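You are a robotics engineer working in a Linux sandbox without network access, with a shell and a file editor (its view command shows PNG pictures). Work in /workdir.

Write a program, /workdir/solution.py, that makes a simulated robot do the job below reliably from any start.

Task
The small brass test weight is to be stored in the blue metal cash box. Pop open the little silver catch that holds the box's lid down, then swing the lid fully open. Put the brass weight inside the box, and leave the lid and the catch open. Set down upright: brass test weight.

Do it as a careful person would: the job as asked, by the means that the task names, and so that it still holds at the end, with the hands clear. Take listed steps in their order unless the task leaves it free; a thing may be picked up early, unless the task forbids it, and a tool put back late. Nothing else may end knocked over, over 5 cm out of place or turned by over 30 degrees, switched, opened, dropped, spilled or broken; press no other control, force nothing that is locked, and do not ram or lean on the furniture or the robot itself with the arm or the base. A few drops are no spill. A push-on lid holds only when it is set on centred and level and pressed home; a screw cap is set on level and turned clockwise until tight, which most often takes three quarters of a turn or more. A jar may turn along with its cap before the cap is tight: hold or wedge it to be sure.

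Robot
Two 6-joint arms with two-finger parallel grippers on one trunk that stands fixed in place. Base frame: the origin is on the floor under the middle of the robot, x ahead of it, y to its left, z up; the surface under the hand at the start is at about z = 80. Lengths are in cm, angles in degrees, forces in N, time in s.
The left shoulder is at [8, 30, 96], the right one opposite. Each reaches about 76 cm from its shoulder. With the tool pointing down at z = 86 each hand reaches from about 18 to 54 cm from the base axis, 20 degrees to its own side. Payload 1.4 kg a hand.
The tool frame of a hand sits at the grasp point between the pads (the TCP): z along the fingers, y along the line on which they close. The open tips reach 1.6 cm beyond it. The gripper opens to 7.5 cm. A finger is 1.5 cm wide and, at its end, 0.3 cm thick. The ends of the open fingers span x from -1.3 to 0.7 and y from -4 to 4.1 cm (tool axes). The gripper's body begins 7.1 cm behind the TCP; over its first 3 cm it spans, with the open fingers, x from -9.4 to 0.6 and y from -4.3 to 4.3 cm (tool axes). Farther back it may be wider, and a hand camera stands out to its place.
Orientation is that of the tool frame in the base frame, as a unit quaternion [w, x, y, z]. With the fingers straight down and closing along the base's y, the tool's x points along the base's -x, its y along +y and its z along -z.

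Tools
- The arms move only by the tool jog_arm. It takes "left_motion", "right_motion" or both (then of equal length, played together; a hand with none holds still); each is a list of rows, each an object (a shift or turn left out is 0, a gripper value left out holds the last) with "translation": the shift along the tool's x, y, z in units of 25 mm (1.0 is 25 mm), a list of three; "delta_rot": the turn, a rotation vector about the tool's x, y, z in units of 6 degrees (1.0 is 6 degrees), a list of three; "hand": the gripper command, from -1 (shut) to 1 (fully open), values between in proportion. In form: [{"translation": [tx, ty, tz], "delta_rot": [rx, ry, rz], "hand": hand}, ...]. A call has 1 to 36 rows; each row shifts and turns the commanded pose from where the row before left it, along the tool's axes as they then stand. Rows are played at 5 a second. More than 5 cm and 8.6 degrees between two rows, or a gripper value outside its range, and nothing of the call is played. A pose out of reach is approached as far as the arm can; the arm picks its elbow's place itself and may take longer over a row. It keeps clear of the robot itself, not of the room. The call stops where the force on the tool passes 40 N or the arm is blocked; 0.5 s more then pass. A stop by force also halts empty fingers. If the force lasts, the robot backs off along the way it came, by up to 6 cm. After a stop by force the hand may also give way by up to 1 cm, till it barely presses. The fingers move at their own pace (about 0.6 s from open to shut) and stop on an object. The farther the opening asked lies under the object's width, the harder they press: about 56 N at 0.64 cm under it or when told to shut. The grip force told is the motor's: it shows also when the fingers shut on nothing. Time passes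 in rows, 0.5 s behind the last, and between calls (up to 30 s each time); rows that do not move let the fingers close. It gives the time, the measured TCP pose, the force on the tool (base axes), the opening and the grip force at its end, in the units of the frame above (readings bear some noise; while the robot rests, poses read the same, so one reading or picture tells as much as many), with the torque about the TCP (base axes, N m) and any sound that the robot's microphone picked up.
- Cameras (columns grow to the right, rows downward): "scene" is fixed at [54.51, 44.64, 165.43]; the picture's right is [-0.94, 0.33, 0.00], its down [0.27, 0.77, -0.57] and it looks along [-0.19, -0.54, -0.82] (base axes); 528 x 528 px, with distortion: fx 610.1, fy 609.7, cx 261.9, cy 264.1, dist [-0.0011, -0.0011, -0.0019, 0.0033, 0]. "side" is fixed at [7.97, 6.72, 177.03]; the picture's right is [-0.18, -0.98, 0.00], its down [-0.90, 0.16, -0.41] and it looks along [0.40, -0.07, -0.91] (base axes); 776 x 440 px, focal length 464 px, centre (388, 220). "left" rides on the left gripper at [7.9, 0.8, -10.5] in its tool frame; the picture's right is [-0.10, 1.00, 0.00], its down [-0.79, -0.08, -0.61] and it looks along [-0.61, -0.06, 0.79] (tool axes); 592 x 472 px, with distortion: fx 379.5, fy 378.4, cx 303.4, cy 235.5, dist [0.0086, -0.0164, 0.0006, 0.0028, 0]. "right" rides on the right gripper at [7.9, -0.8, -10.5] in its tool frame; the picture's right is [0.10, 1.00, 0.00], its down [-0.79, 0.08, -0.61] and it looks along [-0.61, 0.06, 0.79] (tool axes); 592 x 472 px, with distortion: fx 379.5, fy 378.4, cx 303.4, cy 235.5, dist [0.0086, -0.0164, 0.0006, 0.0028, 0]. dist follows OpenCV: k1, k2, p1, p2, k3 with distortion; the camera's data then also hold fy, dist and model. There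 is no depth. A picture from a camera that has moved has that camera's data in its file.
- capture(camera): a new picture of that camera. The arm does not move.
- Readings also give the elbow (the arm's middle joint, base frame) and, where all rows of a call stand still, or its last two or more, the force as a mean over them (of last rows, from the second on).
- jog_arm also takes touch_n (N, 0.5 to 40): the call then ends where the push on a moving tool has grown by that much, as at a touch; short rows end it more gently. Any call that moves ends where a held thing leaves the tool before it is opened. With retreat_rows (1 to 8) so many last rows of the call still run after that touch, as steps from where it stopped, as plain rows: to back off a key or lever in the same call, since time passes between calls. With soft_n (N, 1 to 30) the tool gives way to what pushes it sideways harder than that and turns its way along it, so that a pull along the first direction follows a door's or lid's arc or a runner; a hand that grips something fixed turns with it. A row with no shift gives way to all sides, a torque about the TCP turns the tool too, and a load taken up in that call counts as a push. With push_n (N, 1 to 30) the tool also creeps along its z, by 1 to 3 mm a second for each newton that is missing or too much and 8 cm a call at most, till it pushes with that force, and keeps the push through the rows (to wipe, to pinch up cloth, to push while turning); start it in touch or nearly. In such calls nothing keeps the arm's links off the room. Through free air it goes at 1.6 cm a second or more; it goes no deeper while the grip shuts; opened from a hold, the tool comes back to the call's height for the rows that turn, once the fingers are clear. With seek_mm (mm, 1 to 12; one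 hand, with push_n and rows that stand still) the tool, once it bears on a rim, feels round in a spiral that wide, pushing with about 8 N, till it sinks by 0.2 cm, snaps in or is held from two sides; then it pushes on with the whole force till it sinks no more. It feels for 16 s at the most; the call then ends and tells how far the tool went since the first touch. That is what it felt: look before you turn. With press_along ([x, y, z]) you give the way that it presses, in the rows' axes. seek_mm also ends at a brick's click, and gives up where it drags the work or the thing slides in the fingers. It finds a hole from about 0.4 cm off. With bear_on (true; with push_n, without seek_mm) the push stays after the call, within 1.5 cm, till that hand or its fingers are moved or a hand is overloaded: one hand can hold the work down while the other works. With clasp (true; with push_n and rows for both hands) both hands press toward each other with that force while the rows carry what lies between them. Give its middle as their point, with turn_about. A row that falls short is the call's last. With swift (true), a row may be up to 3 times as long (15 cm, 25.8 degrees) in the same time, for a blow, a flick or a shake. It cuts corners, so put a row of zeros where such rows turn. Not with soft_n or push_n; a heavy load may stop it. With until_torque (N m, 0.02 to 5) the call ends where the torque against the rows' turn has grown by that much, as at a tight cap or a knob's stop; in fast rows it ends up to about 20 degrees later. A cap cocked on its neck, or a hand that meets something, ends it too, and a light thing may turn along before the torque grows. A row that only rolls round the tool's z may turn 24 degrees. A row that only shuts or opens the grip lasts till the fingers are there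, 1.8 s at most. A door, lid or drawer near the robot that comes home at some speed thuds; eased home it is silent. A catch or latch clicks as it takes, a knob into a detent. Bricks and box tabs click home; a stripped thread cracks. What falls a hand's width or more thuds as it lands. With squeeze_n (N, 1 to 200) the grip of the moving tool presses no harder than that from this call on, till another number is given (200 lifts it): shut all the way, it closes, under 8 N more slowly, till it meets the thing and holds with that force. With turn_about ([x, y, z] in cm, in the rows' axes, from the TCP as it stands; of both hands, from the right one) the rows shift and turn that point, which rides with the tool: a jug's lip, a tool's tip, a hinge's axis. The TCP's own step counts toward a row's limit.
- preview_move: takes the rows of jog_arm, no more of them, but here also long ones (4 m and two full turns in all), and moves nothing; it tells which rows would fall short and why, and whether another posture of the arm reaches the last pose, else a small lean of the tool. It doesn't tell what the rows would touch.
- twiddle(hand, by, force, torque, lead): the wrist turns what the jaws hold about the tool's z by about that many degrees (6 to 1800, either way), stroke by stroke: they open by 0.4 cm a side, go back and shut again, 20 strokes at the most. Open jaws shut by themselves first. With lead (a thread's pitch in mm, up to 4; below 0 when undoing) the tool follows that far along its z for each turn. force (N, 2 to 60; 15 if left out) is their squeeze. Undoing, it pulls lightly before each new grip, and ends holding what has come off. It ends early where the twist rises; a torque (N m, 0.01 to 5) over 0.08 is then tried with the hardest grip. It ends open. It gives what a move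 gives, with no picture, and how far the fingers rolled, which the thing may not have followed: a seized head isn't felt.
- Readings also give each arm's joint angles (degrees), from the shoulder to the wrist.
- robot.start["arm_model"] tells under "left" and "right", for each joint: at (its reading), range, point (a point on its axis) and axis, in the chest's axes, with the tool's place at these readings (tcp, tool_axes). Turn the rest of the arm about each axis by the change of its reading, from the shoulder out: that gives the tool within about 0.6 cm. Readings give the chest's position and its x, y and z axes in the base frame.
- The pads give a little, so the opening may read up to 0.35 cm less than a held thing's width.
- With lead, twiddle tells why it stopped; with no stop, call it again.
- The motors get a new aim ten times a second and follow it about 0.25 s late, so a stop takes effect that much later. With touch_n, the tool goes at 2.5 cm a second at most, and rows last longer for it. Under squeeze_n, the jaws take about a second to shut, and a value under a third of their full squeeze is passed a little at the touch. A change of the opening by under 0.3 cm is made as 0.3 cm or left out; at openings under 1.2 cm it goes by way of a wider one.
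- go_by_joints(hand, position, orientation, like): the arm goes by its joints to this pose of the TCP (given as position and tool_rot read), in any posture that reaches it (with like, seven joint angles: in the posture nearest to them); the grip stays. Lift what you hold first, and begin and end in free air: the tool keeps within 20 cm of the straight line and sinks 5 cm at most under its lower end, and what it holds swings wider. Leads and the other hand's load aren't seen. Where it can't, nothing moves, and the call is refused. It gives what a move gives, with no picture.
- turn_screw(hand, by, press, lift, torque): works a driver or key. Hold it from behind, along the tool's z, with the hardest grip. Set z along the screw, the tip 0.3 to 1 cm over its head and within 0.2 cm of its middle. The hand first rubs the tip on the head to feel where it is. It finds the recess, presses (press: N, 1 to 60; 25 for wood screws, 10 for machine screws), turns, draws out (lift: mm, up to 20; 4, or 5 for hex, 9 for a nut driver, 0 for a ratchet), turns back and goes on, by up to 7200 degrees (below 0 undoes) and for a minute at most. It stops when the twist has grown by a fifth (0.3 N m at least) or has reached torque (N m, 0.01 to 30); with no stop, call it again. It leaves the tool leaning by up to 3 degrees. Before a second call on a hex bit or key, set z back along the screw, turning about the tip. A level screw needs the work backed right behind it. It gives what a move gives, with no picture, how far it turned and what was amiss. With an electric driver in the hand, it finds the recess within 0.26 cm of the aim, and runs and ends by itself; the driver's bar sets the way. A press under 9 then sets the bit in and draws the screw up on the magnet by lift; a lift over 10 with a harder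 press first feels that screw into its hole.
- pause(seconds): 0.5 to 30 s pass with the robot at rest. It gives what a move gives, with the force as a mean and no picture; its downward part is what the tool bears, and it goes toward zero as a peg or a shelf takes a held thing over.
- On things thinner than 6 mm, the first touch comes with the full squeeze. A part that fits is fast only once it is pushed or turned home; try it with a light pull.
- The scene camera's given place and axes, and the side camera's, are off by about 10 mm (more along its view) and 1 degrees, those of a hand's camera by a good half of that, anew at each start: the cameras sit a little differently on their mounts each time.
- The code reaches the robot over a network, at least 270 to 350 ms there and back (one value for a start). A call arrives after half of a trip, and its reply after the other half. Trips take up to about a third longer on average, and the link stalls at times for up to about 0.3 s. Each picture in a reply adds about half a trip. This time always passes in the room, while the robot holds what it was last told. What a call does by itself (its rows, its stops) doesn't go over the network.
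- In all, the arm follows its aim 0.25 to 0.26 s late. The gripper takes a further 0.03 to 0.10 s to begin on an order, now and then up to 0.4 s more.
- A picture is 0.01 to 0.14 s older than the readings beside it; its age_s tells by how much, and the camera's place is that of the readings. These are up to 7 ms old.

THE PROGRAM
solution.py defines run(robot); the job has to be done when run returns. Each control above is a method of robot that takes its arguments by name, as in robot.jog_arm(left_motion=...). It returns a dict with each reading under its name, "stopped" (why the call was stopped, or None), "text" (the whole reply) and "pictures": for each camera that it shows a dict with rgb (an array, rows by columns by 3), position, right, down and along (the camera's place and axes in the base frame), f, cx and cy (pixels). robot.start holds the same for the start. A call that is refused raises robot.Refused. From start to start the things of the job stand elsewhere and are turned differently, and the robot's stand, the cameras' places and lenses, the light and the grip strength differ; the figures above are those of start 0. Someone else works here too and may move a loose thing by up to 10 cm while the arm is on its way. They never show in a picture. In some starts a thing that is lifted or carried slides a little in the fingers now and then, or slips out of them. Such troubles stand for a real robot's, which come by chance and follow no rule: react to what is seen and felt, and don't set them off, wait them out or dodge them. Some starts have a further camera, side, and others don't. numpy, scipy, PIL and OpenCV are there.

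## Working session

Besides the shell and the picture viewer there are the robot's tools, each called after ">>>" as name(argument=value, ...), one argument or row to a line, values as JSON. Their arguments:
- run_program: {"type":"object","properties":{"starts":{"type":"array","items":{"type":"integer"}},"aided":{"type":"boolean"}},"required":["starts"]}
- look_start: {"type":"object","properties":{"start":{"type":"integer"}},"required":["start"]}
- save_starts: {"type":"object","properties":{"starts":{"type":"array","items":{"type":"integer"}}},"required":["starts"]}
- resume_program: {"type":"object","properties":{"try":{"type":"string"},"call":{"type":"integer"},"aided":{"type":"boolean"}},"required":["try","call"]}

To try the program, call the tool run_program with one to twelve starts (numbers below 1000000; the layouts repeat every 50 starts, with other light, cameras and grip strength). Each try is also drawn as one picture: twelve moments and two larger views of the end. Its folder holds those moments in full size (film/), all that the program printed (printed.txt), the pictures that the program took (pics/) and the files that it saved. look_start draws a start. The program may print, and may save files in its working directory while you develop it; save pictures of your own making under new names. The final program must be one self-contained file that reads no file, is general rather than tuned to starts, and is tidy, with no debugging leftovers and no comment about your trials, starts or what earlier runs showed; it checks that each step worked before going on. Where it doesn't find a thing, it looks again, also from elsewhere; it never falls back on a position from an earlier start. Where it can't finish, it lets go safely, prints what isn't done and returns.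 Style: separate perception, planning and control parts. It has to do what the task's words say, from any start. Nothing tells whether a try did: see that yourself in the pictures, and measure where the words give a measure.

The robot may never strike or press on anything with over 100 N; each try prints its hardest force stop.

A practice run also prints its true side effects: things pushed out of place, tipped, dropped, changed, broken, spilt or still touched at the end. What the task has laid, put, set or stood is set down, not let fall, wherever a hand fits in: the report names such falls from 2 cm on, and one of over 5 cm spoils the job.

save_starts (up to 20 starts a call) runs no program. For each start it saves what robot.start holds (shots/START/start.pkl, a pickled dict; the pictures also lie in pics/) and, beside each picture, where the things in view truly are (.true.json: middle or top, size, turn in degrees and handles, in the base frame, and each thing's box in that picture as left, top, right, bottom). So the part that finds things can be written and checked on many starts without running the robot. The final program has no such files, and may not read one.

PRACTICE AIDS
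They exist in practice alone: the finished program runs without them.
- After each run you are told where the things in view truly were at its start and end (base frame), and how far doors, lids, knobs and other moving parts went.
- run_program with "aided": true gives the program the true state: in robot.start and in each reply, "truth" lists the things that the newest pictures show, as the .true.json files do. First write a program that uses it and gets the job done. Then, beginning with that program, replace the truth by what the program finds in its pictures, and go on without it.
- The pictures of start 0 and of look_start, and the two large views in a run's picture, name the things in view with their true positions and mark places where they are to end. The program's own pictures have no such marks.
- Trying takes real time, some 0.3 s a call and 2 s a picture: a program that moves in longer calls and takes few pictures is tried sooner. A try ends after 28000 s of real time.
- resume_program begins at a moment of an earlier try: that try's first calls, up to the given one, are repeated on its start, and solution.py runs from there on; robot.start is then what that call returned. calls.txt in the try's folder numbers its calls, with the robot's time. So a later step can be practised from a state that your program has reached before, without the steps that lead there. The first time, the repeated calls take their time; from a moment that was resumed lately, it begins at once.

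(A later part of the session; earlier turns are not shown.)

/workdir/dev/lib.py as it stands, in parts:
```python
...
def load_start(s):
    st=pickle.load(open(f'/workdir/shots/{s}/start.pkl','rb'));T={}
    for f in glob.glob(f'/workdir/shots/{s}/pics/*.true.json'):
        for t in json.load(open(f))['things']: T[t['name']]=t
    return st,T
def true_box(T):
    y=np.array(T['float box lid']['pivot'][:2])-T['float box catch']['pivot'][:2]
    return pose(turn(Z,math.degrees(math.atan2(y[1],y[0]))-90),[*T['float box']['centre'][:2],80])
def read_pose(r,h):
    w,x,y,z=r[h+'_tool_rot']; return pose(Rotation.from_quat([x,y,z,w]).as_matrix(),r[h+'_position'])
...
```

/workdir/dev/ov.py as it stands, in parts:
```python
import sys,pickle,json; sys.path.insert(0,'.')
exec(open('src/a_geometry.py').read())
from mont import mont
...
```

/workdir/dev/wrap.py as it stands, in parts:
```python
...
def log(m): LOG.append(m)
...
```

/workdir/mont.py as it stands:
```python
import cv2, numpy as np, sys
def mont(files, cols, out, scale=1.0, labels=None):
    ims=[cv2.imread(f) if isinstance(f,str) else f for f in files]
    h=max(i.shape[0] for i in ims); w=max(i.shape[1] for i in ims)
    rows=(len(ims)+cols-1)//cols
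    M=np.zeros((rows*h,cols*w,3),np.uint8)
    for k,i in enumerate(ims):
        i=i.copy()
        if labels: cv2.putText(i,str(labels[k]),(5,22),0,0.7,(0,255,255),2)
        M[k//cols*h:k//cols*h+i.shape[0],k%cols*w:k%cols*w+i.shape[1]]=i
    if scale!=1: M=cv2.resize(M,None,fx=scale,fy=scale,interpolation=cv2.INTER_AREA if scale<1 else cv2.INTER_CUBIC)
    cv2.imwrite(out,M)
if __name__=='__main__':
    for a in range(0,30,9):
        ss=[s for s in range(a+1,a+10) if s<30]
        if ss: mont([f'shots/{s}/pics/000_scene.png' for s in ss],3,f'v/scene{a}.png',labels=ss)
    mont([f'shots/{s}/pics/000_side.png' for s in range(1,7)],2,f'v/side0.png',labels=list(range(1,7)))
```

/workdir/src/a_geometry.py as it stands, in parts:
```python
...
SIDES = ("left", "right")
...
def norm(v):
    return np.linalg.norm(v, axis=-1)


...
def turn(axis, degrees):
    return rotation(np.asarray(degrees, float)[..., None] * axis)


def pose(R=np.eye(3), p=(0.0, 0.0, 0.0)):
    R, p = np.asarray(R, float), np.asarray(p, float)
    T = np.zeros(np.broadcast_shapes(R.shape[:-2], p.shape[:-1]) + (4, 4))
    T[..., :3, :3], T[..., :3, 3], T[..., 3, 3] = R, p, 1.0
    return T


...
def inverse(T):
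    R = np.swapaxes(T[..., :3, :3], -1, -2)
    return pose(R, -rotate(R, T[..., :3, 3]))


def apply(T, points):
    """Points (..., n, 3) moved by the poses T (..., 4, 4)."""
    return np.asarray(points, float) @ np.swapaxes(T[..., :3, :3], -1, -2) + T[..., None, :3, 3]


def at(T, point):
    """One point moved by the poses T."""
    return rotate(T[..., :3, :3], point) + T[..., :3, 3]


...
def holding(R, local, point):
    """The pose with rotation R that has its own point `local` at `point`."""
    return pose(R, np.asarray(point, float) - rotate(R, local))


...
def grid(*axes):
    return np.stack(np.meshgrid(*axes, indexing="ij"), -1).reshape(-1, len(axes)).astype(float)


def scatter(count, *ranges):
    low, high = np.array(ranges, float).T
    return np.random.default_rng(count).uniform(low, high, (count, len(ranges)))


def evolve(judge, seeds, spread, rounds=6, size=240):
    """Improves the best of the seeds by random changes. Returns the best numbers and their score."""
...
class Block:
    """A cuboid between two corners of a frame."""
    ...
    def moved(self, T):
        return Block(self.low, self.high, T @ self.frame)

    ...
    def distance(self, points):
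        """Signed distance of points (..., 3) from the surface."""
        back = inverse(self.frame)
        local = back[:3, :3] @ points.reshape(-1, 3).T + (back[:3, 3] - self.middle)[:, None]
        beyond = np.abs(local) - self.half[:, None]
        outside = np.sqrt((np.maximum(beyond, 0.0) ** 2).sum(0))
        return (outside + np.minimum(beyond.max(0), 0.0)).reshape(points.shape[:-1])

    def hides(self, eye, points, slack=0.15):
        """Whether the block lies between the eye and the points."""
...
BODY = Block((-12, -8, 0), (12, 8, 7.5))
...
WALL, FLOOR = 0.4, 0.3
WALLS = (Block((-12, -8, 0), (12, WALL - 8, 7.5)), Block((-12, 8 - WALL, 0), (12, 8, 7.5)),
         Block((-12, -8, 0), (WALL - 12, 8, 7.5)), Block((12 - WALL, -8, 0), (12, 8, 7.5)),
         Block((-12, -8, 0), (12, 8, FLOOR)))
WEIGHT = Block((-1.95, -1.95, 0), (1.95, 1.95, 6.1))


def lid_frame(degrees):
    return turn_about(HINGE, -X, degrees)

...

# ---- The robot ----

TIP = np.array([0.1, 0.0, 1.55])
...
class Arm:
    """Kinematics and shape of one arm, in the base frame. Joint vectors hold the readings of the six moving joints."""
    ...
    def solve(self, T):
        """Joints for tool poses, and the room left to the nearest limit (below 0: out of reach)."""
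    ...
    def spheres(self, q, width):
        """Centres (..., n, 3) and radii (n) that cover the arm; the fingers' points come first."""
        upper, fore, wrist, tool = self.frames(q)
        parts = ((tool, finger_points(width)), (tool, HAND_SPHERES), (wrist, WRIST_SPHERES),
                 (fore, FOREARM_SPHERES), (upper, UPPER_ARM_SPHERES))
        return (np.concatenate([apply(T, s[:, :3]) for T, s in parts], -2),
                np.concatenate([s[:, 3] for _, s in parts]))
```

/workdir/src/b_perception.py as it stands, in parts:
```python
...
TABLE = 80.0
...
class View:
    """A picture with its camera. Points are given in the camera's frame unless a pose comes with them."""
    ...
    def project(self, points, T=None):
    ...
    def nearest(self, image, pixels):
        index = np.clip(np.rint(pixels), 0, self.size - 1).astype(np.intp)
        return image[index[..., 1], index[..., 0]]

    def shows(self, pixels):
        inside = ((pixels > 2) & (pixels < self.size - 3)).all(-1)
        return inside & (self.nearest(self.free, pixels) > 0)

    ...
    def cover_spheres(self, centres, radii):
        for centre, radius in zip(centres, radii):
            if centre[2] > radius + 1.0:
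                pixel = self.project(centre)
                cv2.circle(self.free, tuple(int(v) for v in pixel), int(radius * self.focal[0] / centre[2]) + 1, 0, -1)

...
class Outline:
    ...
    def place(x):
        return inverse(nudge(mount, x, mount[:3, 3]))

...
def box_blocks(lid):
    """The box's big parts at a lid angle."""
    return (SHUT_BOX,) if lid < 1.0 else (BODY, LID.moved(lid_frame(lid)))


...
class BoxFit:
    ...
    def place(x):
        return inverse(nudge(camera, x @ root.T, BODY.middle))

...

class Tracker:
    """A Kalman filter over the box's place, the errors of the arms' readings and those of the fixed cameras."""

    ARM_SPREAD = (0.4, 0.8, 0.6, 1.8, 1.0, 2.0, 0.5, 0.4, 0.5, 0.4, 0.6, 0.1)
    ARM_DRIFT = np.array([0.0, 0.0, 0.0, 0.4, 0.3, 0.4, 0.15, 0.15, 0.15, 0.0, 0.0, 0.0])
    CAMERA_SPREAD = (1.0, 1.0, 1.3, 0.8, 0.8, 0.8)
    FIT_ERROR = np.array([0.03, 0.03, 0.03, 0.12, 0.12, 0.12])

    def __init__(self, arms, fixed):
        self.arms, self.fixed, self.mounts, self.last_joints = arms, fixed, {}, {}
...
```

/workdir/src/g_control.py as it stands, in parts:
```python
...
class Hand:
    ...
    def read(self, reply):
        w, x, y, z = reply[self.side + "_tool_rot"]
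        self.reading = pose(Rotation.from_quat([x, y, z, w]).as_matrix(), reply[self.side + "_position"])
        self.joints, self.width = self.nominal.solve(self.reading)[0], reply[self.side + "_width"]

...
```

```bash
cd /workdir && python3 - <<'EOF'
p='src/a_geometry.py'; s=open(p).read()
s=s.replace('''WEIGHT = Block((-1.95, -1.95, 0), (1.95, 1.95, 6.1))
''','''WEIGHT = Block((-1.95, -1.95, 0), (1.95, 1.95, 6.1))
WEIGHT_RADIUS, WEIGHT_CORE = 1.95, np.array([0.0, 0.0, 2.6])
# The weight's body, neck and knob, each as rings of a radius at a height.
WEIGHT_RINGS = (((1.95, 0.05), (1.95, 4.0), (0.7, 4.7)), ((0.65, 4.7), (0.65, 5.4)), ((0.7, 5.2), (1.2, 5.6), (1.15, 6.1)))
''')
s=s.replace('''# ---- The robot ----
''','''def standing(place):
    """Poses of the weight that stands upright at places on a surface."""
    return pose(p=place)


def lying(place, direction):
    """Poses of the weight that lies at places on a surface, with its knob toward a direction."""
    return holding(turn(Z, direction) @ turn(Y, 90.0), WEIGHT_CORE, np.asarray(place, float) + WEIGHT_RADIUS * Z)


# ---- The robot ----
''')
open(p,'w').write(s)

p='src/b_perception.py'; s=open(p).read()
s=s.replace('''class Tracker:
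''','''def counter_edge(views, cameras):
    """How far ahead of the robot the light counter begins against the dark floor, or None."""
    ahead, across = np.arange(18.0, 62.0, 0.5), np.arange(-35.0, 45.0)
    points, steps = grid(ahead, across, (TABLE,)).reshape(len(ahead), -1, 3), 0.0
    for view, camera in zip(views, cameras):
        near, far = (view.project(points + shift * X, inverse(camera)) for shift in (-1.5, 1.5))
        step = view.nearest(view.colour[..., 2], far) - view.nearest(view.colour[..., 2], near)
        steps = steps + (np.clip(step, -0.8, 0.8) * view.shows(near) * view.shows(far)).sum(-1)
    steps = np.convolve(steps, np.ones(5) / 5, "same")
    return ahead[steps.argmax()] if steps.max() > 8.0 else None


def brass_map(view):
    """From 0 to 1, how much each pixel looks like brass."""
    red, green, blue = np.moveaxis(view.colour, -1, 0)
    yellow = np.clip(((red + green) / 2 - blue - 0.08) / 0.25, 0, 1)
    return yellow * np.clip(np.minimum(0.62 - (red - green), red - green + 0.25) / 0.12, 0, 1) * view.free


class WeightMatcher:
    """Tells how well poses of the weight, near a point in the camera's frame, cover the brass in a picture."""

    PARTS = [np.array([(r * math.cos(a), r * math.sin(a), z) for r, z in rings for a in np.radians(np.arange(0, 360, 20))])
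             for rings in WEIGHT_RINGS]
    SIZE, REACH = 96, 6.5

    def __init__(self, view, centre, hiders):
        self.view, self.middle = view, view.project(centre)
        self.step = 2 * self.REACH * view.focal[0] / norm(centre) / (centre[2] / norm(centre)) ** 1.5 / self.SIZE
        offsets = (grid(*[np.arange(self.SIZE)] * 2)[:, ::-1] - self.SIZE / 2) * self.step
        pixels = self.middle + offsets
        shown = view.shows(pixels)
        brass = view.nearest(brass_map(view), pixels) * shown
        points = view.rays(pixels) * norm(centre)
        for block in hiders:
            shown &= ~block.hides(np.zeros(3), points) | (brass > 0.5)
        self.shown, self.brass = shown.astype(np.float32), (brass * shown).astype(np.float32)

    def cover(self, poses):
        """For each pose, the pixels that the weight covers."""
        masks = np.zeros((len(poses), self.SIZE, self.SIZE), np.uint8)
        for part in self.PARTS:
            corners = ((self.view.project(part, poses) - self.middle) / self.step + self.SIZE / 2) * 16
            for mask, points in zip(masks, np.rint(corners).astype(np.int32)):
                cv2.fillConvexPoly(mask, cv2.convexHull(points), 1, shift=4)
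        return masks.reshape(len(poses), -1).astype(np.float32)

    def match(self, poses):
        """1 where the weight covers all the brass and nothing else; what is hidden counts for little."""
        masks = self.cover(poses)
        shown = masks @ self.shown
        return 2 * (masks @ self.brass) / (shown + self.brass.sum() + 0.08 * (masks.sum(-1) - shown) + 1.0)

    def fit(self, place, spread, loose):
        """The best pose that `place` makes of some numbers, and its match. Numbers cost the less the looser they are."""
        def judge(numbers):
            return self.match(place(numbers)) - 0.01 * ((numbers / loose) ** 2).sum(-1)

        seeds = scatter(300, *[(-2 * width, 2 * width) for width in spread])
        numbers, score = evolve(judge, seeds, 0.4 * np.array(spread), rounds=7, size=90)
        return place(numbers[None])[0], score


def find_weight(view, camera, box, lid, allowed):
    """Looks for the weight, standing or lying, at points that a function allows. Returns its pose and match."""
    back, best = inverse(camera), (None, 0.0)
    hiders = [block.moved(back @ box) for block in (box_blocks(lid) if lid < 1 else WALLS[:4] + box_blocks(lid)[1:])]
    blobs = cv2.morphologyEx((brass_map(view) > 0.5).astype(np.uint8), cv2.MORPH_CLOSE, np.ones((5, 5), np.uint8))
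    _, _, sizes, middles = cv2.connectedComponentsWithStats(blobs)
    rays = view.rays(middles) @ camera[:3, :3].T
    ranges = (camera[2, 3] - TABLE - 2.8) / np.maximum(-rays[:, 2], 0.05)
    points = camera[:3, 3] + ranges[:, None] * rays
    shares = sizes[:, cv2.CC_STAT_AREA] * (ranges / view.focal[0]) ** 2 / 20.0
    likely = np.flatnonzero((shares > 0.15) & (shares < 4.0) & allowed(points))
    for index in sorted(likely, key=lambda index: abs(math.log(shares[index])))[:4]:
        matcher = WeightMatcher(view, at(back, points[index]), hiders)
        inside = BODY.distance(at(inverse(box), points[index])) < 0
        foot = np.array([points[index, 0], points[index, 1], TABLE + FLOOR * inside])
        upright = matcher.fit(lambda x: back @ standing(foot + x), (1.0, 1.0, 0.3), (20, 20, 0.7))
        toppled = matcher.fit(lambda x: back @ lying(foot + x[:, :3], x[:, 3]), (0.6, 0.6, 0.3, 90), (20, 20, 0.7, 1e6))
        relative, score = upright if upright[1] > toppled[1] - 0.02 else toppled
        if score > best[1]:
            best = (camera @ relative, score)
    return best


class Tracker:
''')
open(p,'w').write(s)
EOF
cat > dev/t_w.py <<'EOF'
from lib import *
ims=[]
for s in list(map(int,sys.argv[1:])) or range(38):
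    st,T=load_start(s); w=np.array(T['brass test weight']['centre']); B=true_box(T)
    V=[View(st['pictures'][n],n) for n in ('scene','side')]
    for v in V:
        for h in SIDES:
            arm=Arm(st,h);c,r=arm.spheres(arm.solve(read_pose(st,h))[0],7.5); v.cover_spheres(apply(inverse(v.frame),c),r+1)
    e=[counter_edge([v],[v.frame]) for v in V]; edge=counter_edge(V,[v.frame for v in V])
    out=f"{s:2d} edge {e} {edge} true {T['label printer']['centre'][0]-40.6 if 'label printer' in T else 0:.1f} w{w[:2]}"
    for v in V:
        t=time.time();W,sc=find_weight(v,v.frame,B,0.,lambda p:(p[:,0]<edge+36)&(p[:,0]>edge-3)&(np.abs(p[:,1])<60))
        out+=f' | {sc:.2f}'+('' if W is None else f' {at(W,(0,0,3))-w} up{W[2,2]:.0f}')+f' {time.time()-t:.1f}s'
    print(out,flush=True)
EOF
python3 dev/t_w.py
```

```text
 0 edge [np.float64(33.0), np.float64(34.0)] 33.5 true 34.0 w[58.6 17.6] | 0.86 [-1.06 -0.5  -0.23] up1 0.1s | 0.87 [ 0.06  0.62 -0.22] up1 0.1s
 1 edge [np.float64(32.5), np.float64(30.0)] 31.0 true 29.0 w[49.  27.2] | 0.89 [ 1.74 -1.42 -0.31] up1 0.1s | 0.89 [-0.67  1.03 -0.08] up1 0.1s
 2 edge [np.float64(28.0), np.float64(28.0)] 28.0 true 29.0 w[54.4 11.5] | 0.00 0.0s | 0.92 [-1.77  0.52 -0.17] up1 0.1s
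 3 edge [np.float64(19.0), np.float64(35.5)] 35.5 true 34.0 w[55.2 31.6] | 0.92 [ 1.5   1.52 -0.99] up0 0.1s | 0.91 [ 0.84  0.15 -0.34] up1 0.1s
 4 edge [np.float64(40.5), np.float64(41.5)] 41.5 true 39.0 w[54.6 33.2] | 0.83 [ 0.37  0.63 -1.33] up0 0.1s | 0.86 [ 1.16 -0.35 -0.47] up1 0.1s
 5 edge [np.float64(51.0), np.float64(48.5)] 49.0 true 0.0 w[65.7 11.3] | 0.86 [ 0.42  1.63 -0.33] up1 0.1s | 0.87 [-1.22 -0.88 -0.37] up1 0.1s
 6 edge [np.float64(41.5), np.float64(40.0)] 41.0 true 39.0 w[56.3 22.5] | 0.91 [ 0.8  -2.11 -0.18] up1 0.1s | 0.89 [ 0.08  0.04 -0.34] up1 0.1s
 7 edge [np.float64(37.5), np.float64(38.5)] 38.0 true 39.0 w[42.8 17.9] | 0.93 [-2.99  0.68 -0.1 ] up1 0.1s | 0.87 [-1.31 -0.95 -0.01] up1 0.1s
 8 edge [np.float64(31.0), np.float64(30.5)] 30.5 true 29.0 w[37.9  5.9] | 0.88 [ 0.15 -0.26 -0.12] up1 0.1s | 0.88 [-0.11 -0.29  0.03] up1 0.1s
 9 edge [np.float64(35.0), np.float64(35.0)] 35.0 true 34.0 w[39.3 24.2] | 0.95 [ 0.06  0.64 -0.11] up1 0.1s | 0.87 [ 0.35 -0.72 -0.12] up1 0.1s
10 edge [np.float64(34.5), np.float64(34.5)] 34.5 true 34.0 w[43.7 28.1] | 0.90 [-1.71 -0.49 -0.11] up1 0.1s | 0.00 0.0s
11 edge [np.float64(33.5), np.float64(34.5)] 34.0 true 34.0 w[59.9  8.8] | 0.90 [-1.31  1.77 -0.21] up1 0.1s | 0.92 [-1.01 -1.17 -0.03] up1 0.1s
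12 edge [np.float64(46.0), np.float64(45.0)] 45.5 true 0.0 w[47.3 18.2] | 0.95 [ 1.52  0.93 -0.31] up1 0.1s | 0.91 [-0.52  0.56 -0.26] up1 0.1s
13 edge [np.float64(37.5), np.float64(34.0)] 34.0 true 34.0 w[49.5 38.3] | 0.90 [ 0.23  0.75 -0.53] up1 0.1s | 0.00 0.0s
14 edge [np.float64(35.5), np.float64(35.5)] 35.5 true 34.0 w[41.9 17.9] | 0.89 [-0.08  1.41 -0.23] up1 0.1s | 0.87 [ 0.79  1.92 -0.28] up1 0.1s
15 edge [np.float64(34.5), np.float64(33.5)] 34.0 true 34.0 w[52.8 30.6] | 0.93 [-0.84  1.03 -0.05] up1 0.1s | 0.00 0.0s
16 edge [np.float64(43.5), np.float64(41.5)] 43.0 true 39.0 w[46.2 19. ] | 0.90 [ 2.55  0.47 -0.93] up0 0.1s | 0.84 [ 0.98 -0.35 -0.12] up1 0.1s
17 edge [np.float64(41.0), np.float64(39.0)] 40.0 true 39.0 w[51.9 12.2] | 0.92 [ 0.24  0.74 -0.43] up1 0.1s | 0.87 [-0.25  0.21 -0.31] up1 0.1s
18 edge [np.float64(35.0), np.float64(34.5)] 35.0 true 34.0 w[46.4 28. ] | 0.91 [-0.98 -1.24 -0.29] up1 0.1s | 0.72 [-0.52 -0.08 -0.03] up1 0.1s
19 edge [np.float64(34.0), np.float64(33.5)] 34.0 true 34.0 w[44.  22.3] | 0.87 [-1.61 -1.71 -0.34] up1 0.1s | 0.74 [-1.24 -1.1  -0.02] up1 0.1s
20 edge [np.float64(29.5), np.float64(30.0)] 29.5 true 29.0 w[46.6 21.4] | 0.00 0.0s | 0.85 [0.68 0.41 0.02] up1 0.1s
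21 edge [np.float64(35.0), np.float64(34.0)] 34.5 true 34.0 w[50.9 16.6] | 0.93 [-0.62  1.03 -0.24] up1 0.1s | 0.91 [-0.5  -0.84 -0.33] up1 0.1s
22 edge [np.float64(40.0), np.float64(39.5)] 39.5 true 39.0 w[48.8 16.2] | 0.91 [-0.5  -2.48 -0.48] up1 0.1s | 0.92 [-0.44 -0.94 -0.02] up1 0.1s
23 edge [np.float64(31.5), np.float64(30.5)] 31.0 true 29.0 w[46.8 11.3] | 0.89 [ 0.77  1.62 -0.47] up1 0.1s | 0.91 [ 0.84  0.01 -0.25] up1 0.1s
24 edge [np.float64(49.0), np.float64(49.0)] 49.0 true 0.0 w[72.9  4.8] | 0.82 [-0.52  0.86 -0.37] up1 0.1s | 0.87 [-1.28 -0.43 -0.26] up1 0.1s
25 edge [np.float64(34.5), np.float64(34.5)] 34.5 true 34.0 w[43.6 22.1] | 0.89 [-0.96  2.41 -0.29] up1 0.1s | 0.95 [-0.55  0.06 -0.  ] up1 0.0s
26 edge [np.float64(37.5), np.float64(35.0)] 35.5 true 34.0 w[42.8 16.7] | 0.90 [ 2.13 -2.32 -0.54] up1 0.0s | 0.90 [ 0.05  0.37 -0.45] up1 0.1s
27 edge [np.float64(27.5), np.float64(30.5)] 30.5 true 29.0 w[36.7 20.3] | 0.91 [-3.4  -0.47 -0.48] up1 0.0s | 0.82 [ 1.03 -0.53 -0.29] up1 0.1s
28 edge [np.float64(29.5), np.float64(31.0)] 30.5 true 29.0 w[40.  12.6] | 0.93 [-0.74 -0.14 -0.16] up1 0.0s | 0.92 [ 1.59  1.77 -0.33] up1 0.1s
29 edge [np.float64(35.0), np.float64(35.0)] 35.0 true 34.0 w[51.1 10.4] | 0.89 [-0.25 -2.74 -0.05] up1 0.0s | 0.81 [-0.04  0.52 -0.07] up1 0.1s
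30 edge [np.float64(36.0), np.float64(34.5)] 35.5 true 34.0 w[54.  12.1] | 0.85 [ 0.31 -1.93 -0.21] up1 0.0s | 0.87 [ 0.45  0.48 -0.31] up1 0.1s
31 edge [np.float64(40.0), np.float64(38.5)] 39.0 true 39.0 w[49.  27.1] | 0.89 [-0.19 -1.64 -0.27] up1 0.0s | 0.00 0.0s
32 edge [np.float64(34.5), np.float64(35.5)] 35.0 true 34.0 w[57.6 23.3] | 0.90 [-0.99  0.01 -0.37] up1 0.0s | 0.85 [ 0.83 -0.14 -0.16] up1 0.0s
33 edge [np.float64(46.0), np.float64(44.5)] 45.5 true 0.0 w[63.6 26.2] | 0.94 [ 1.08  1.43 -0.11] up1 0.0s | 0.83 [-0.51 -1.   -0.41] up1 0.0s
34 edge [np.float64(31.0), np.float64(29.5)] 30.0 true 29.0 w[48.8 15. ] | 0.90 [ 0.79  0.33 -0.24] up1 0.0s | 0.90 [-0.37  0.09 -0.27] up1 0.0s
35 edge [np.float64(30.0), np.float64(30.0)] 30.0 true 29.0 w[50.8 13.8] | 0.93 [-0.53  0.46 -0.32] up1 0.1s | 0.90 [ 0.32 -0.58 -0.07] up1 0.1s
36 edge [np.float64(39.0), np.float64(40.5)] 40.0 true 39.0 w[53.8 34. ] | 0.88 [ 0.08 -0.96 -0.15] up1 0.1s | 0.93 [-0.16  0.66 -0.17] up1 0.1s
37 edge [np.float64(33.5), np.float64(35.0)] 34.5 true 34.0 w[55.5 23.5] | 0.80 [-0.56  2.55 -0.16] up1 0.1s | 0.87 [ 0.51  1.73 -0.1 ] up1 0.1s
```

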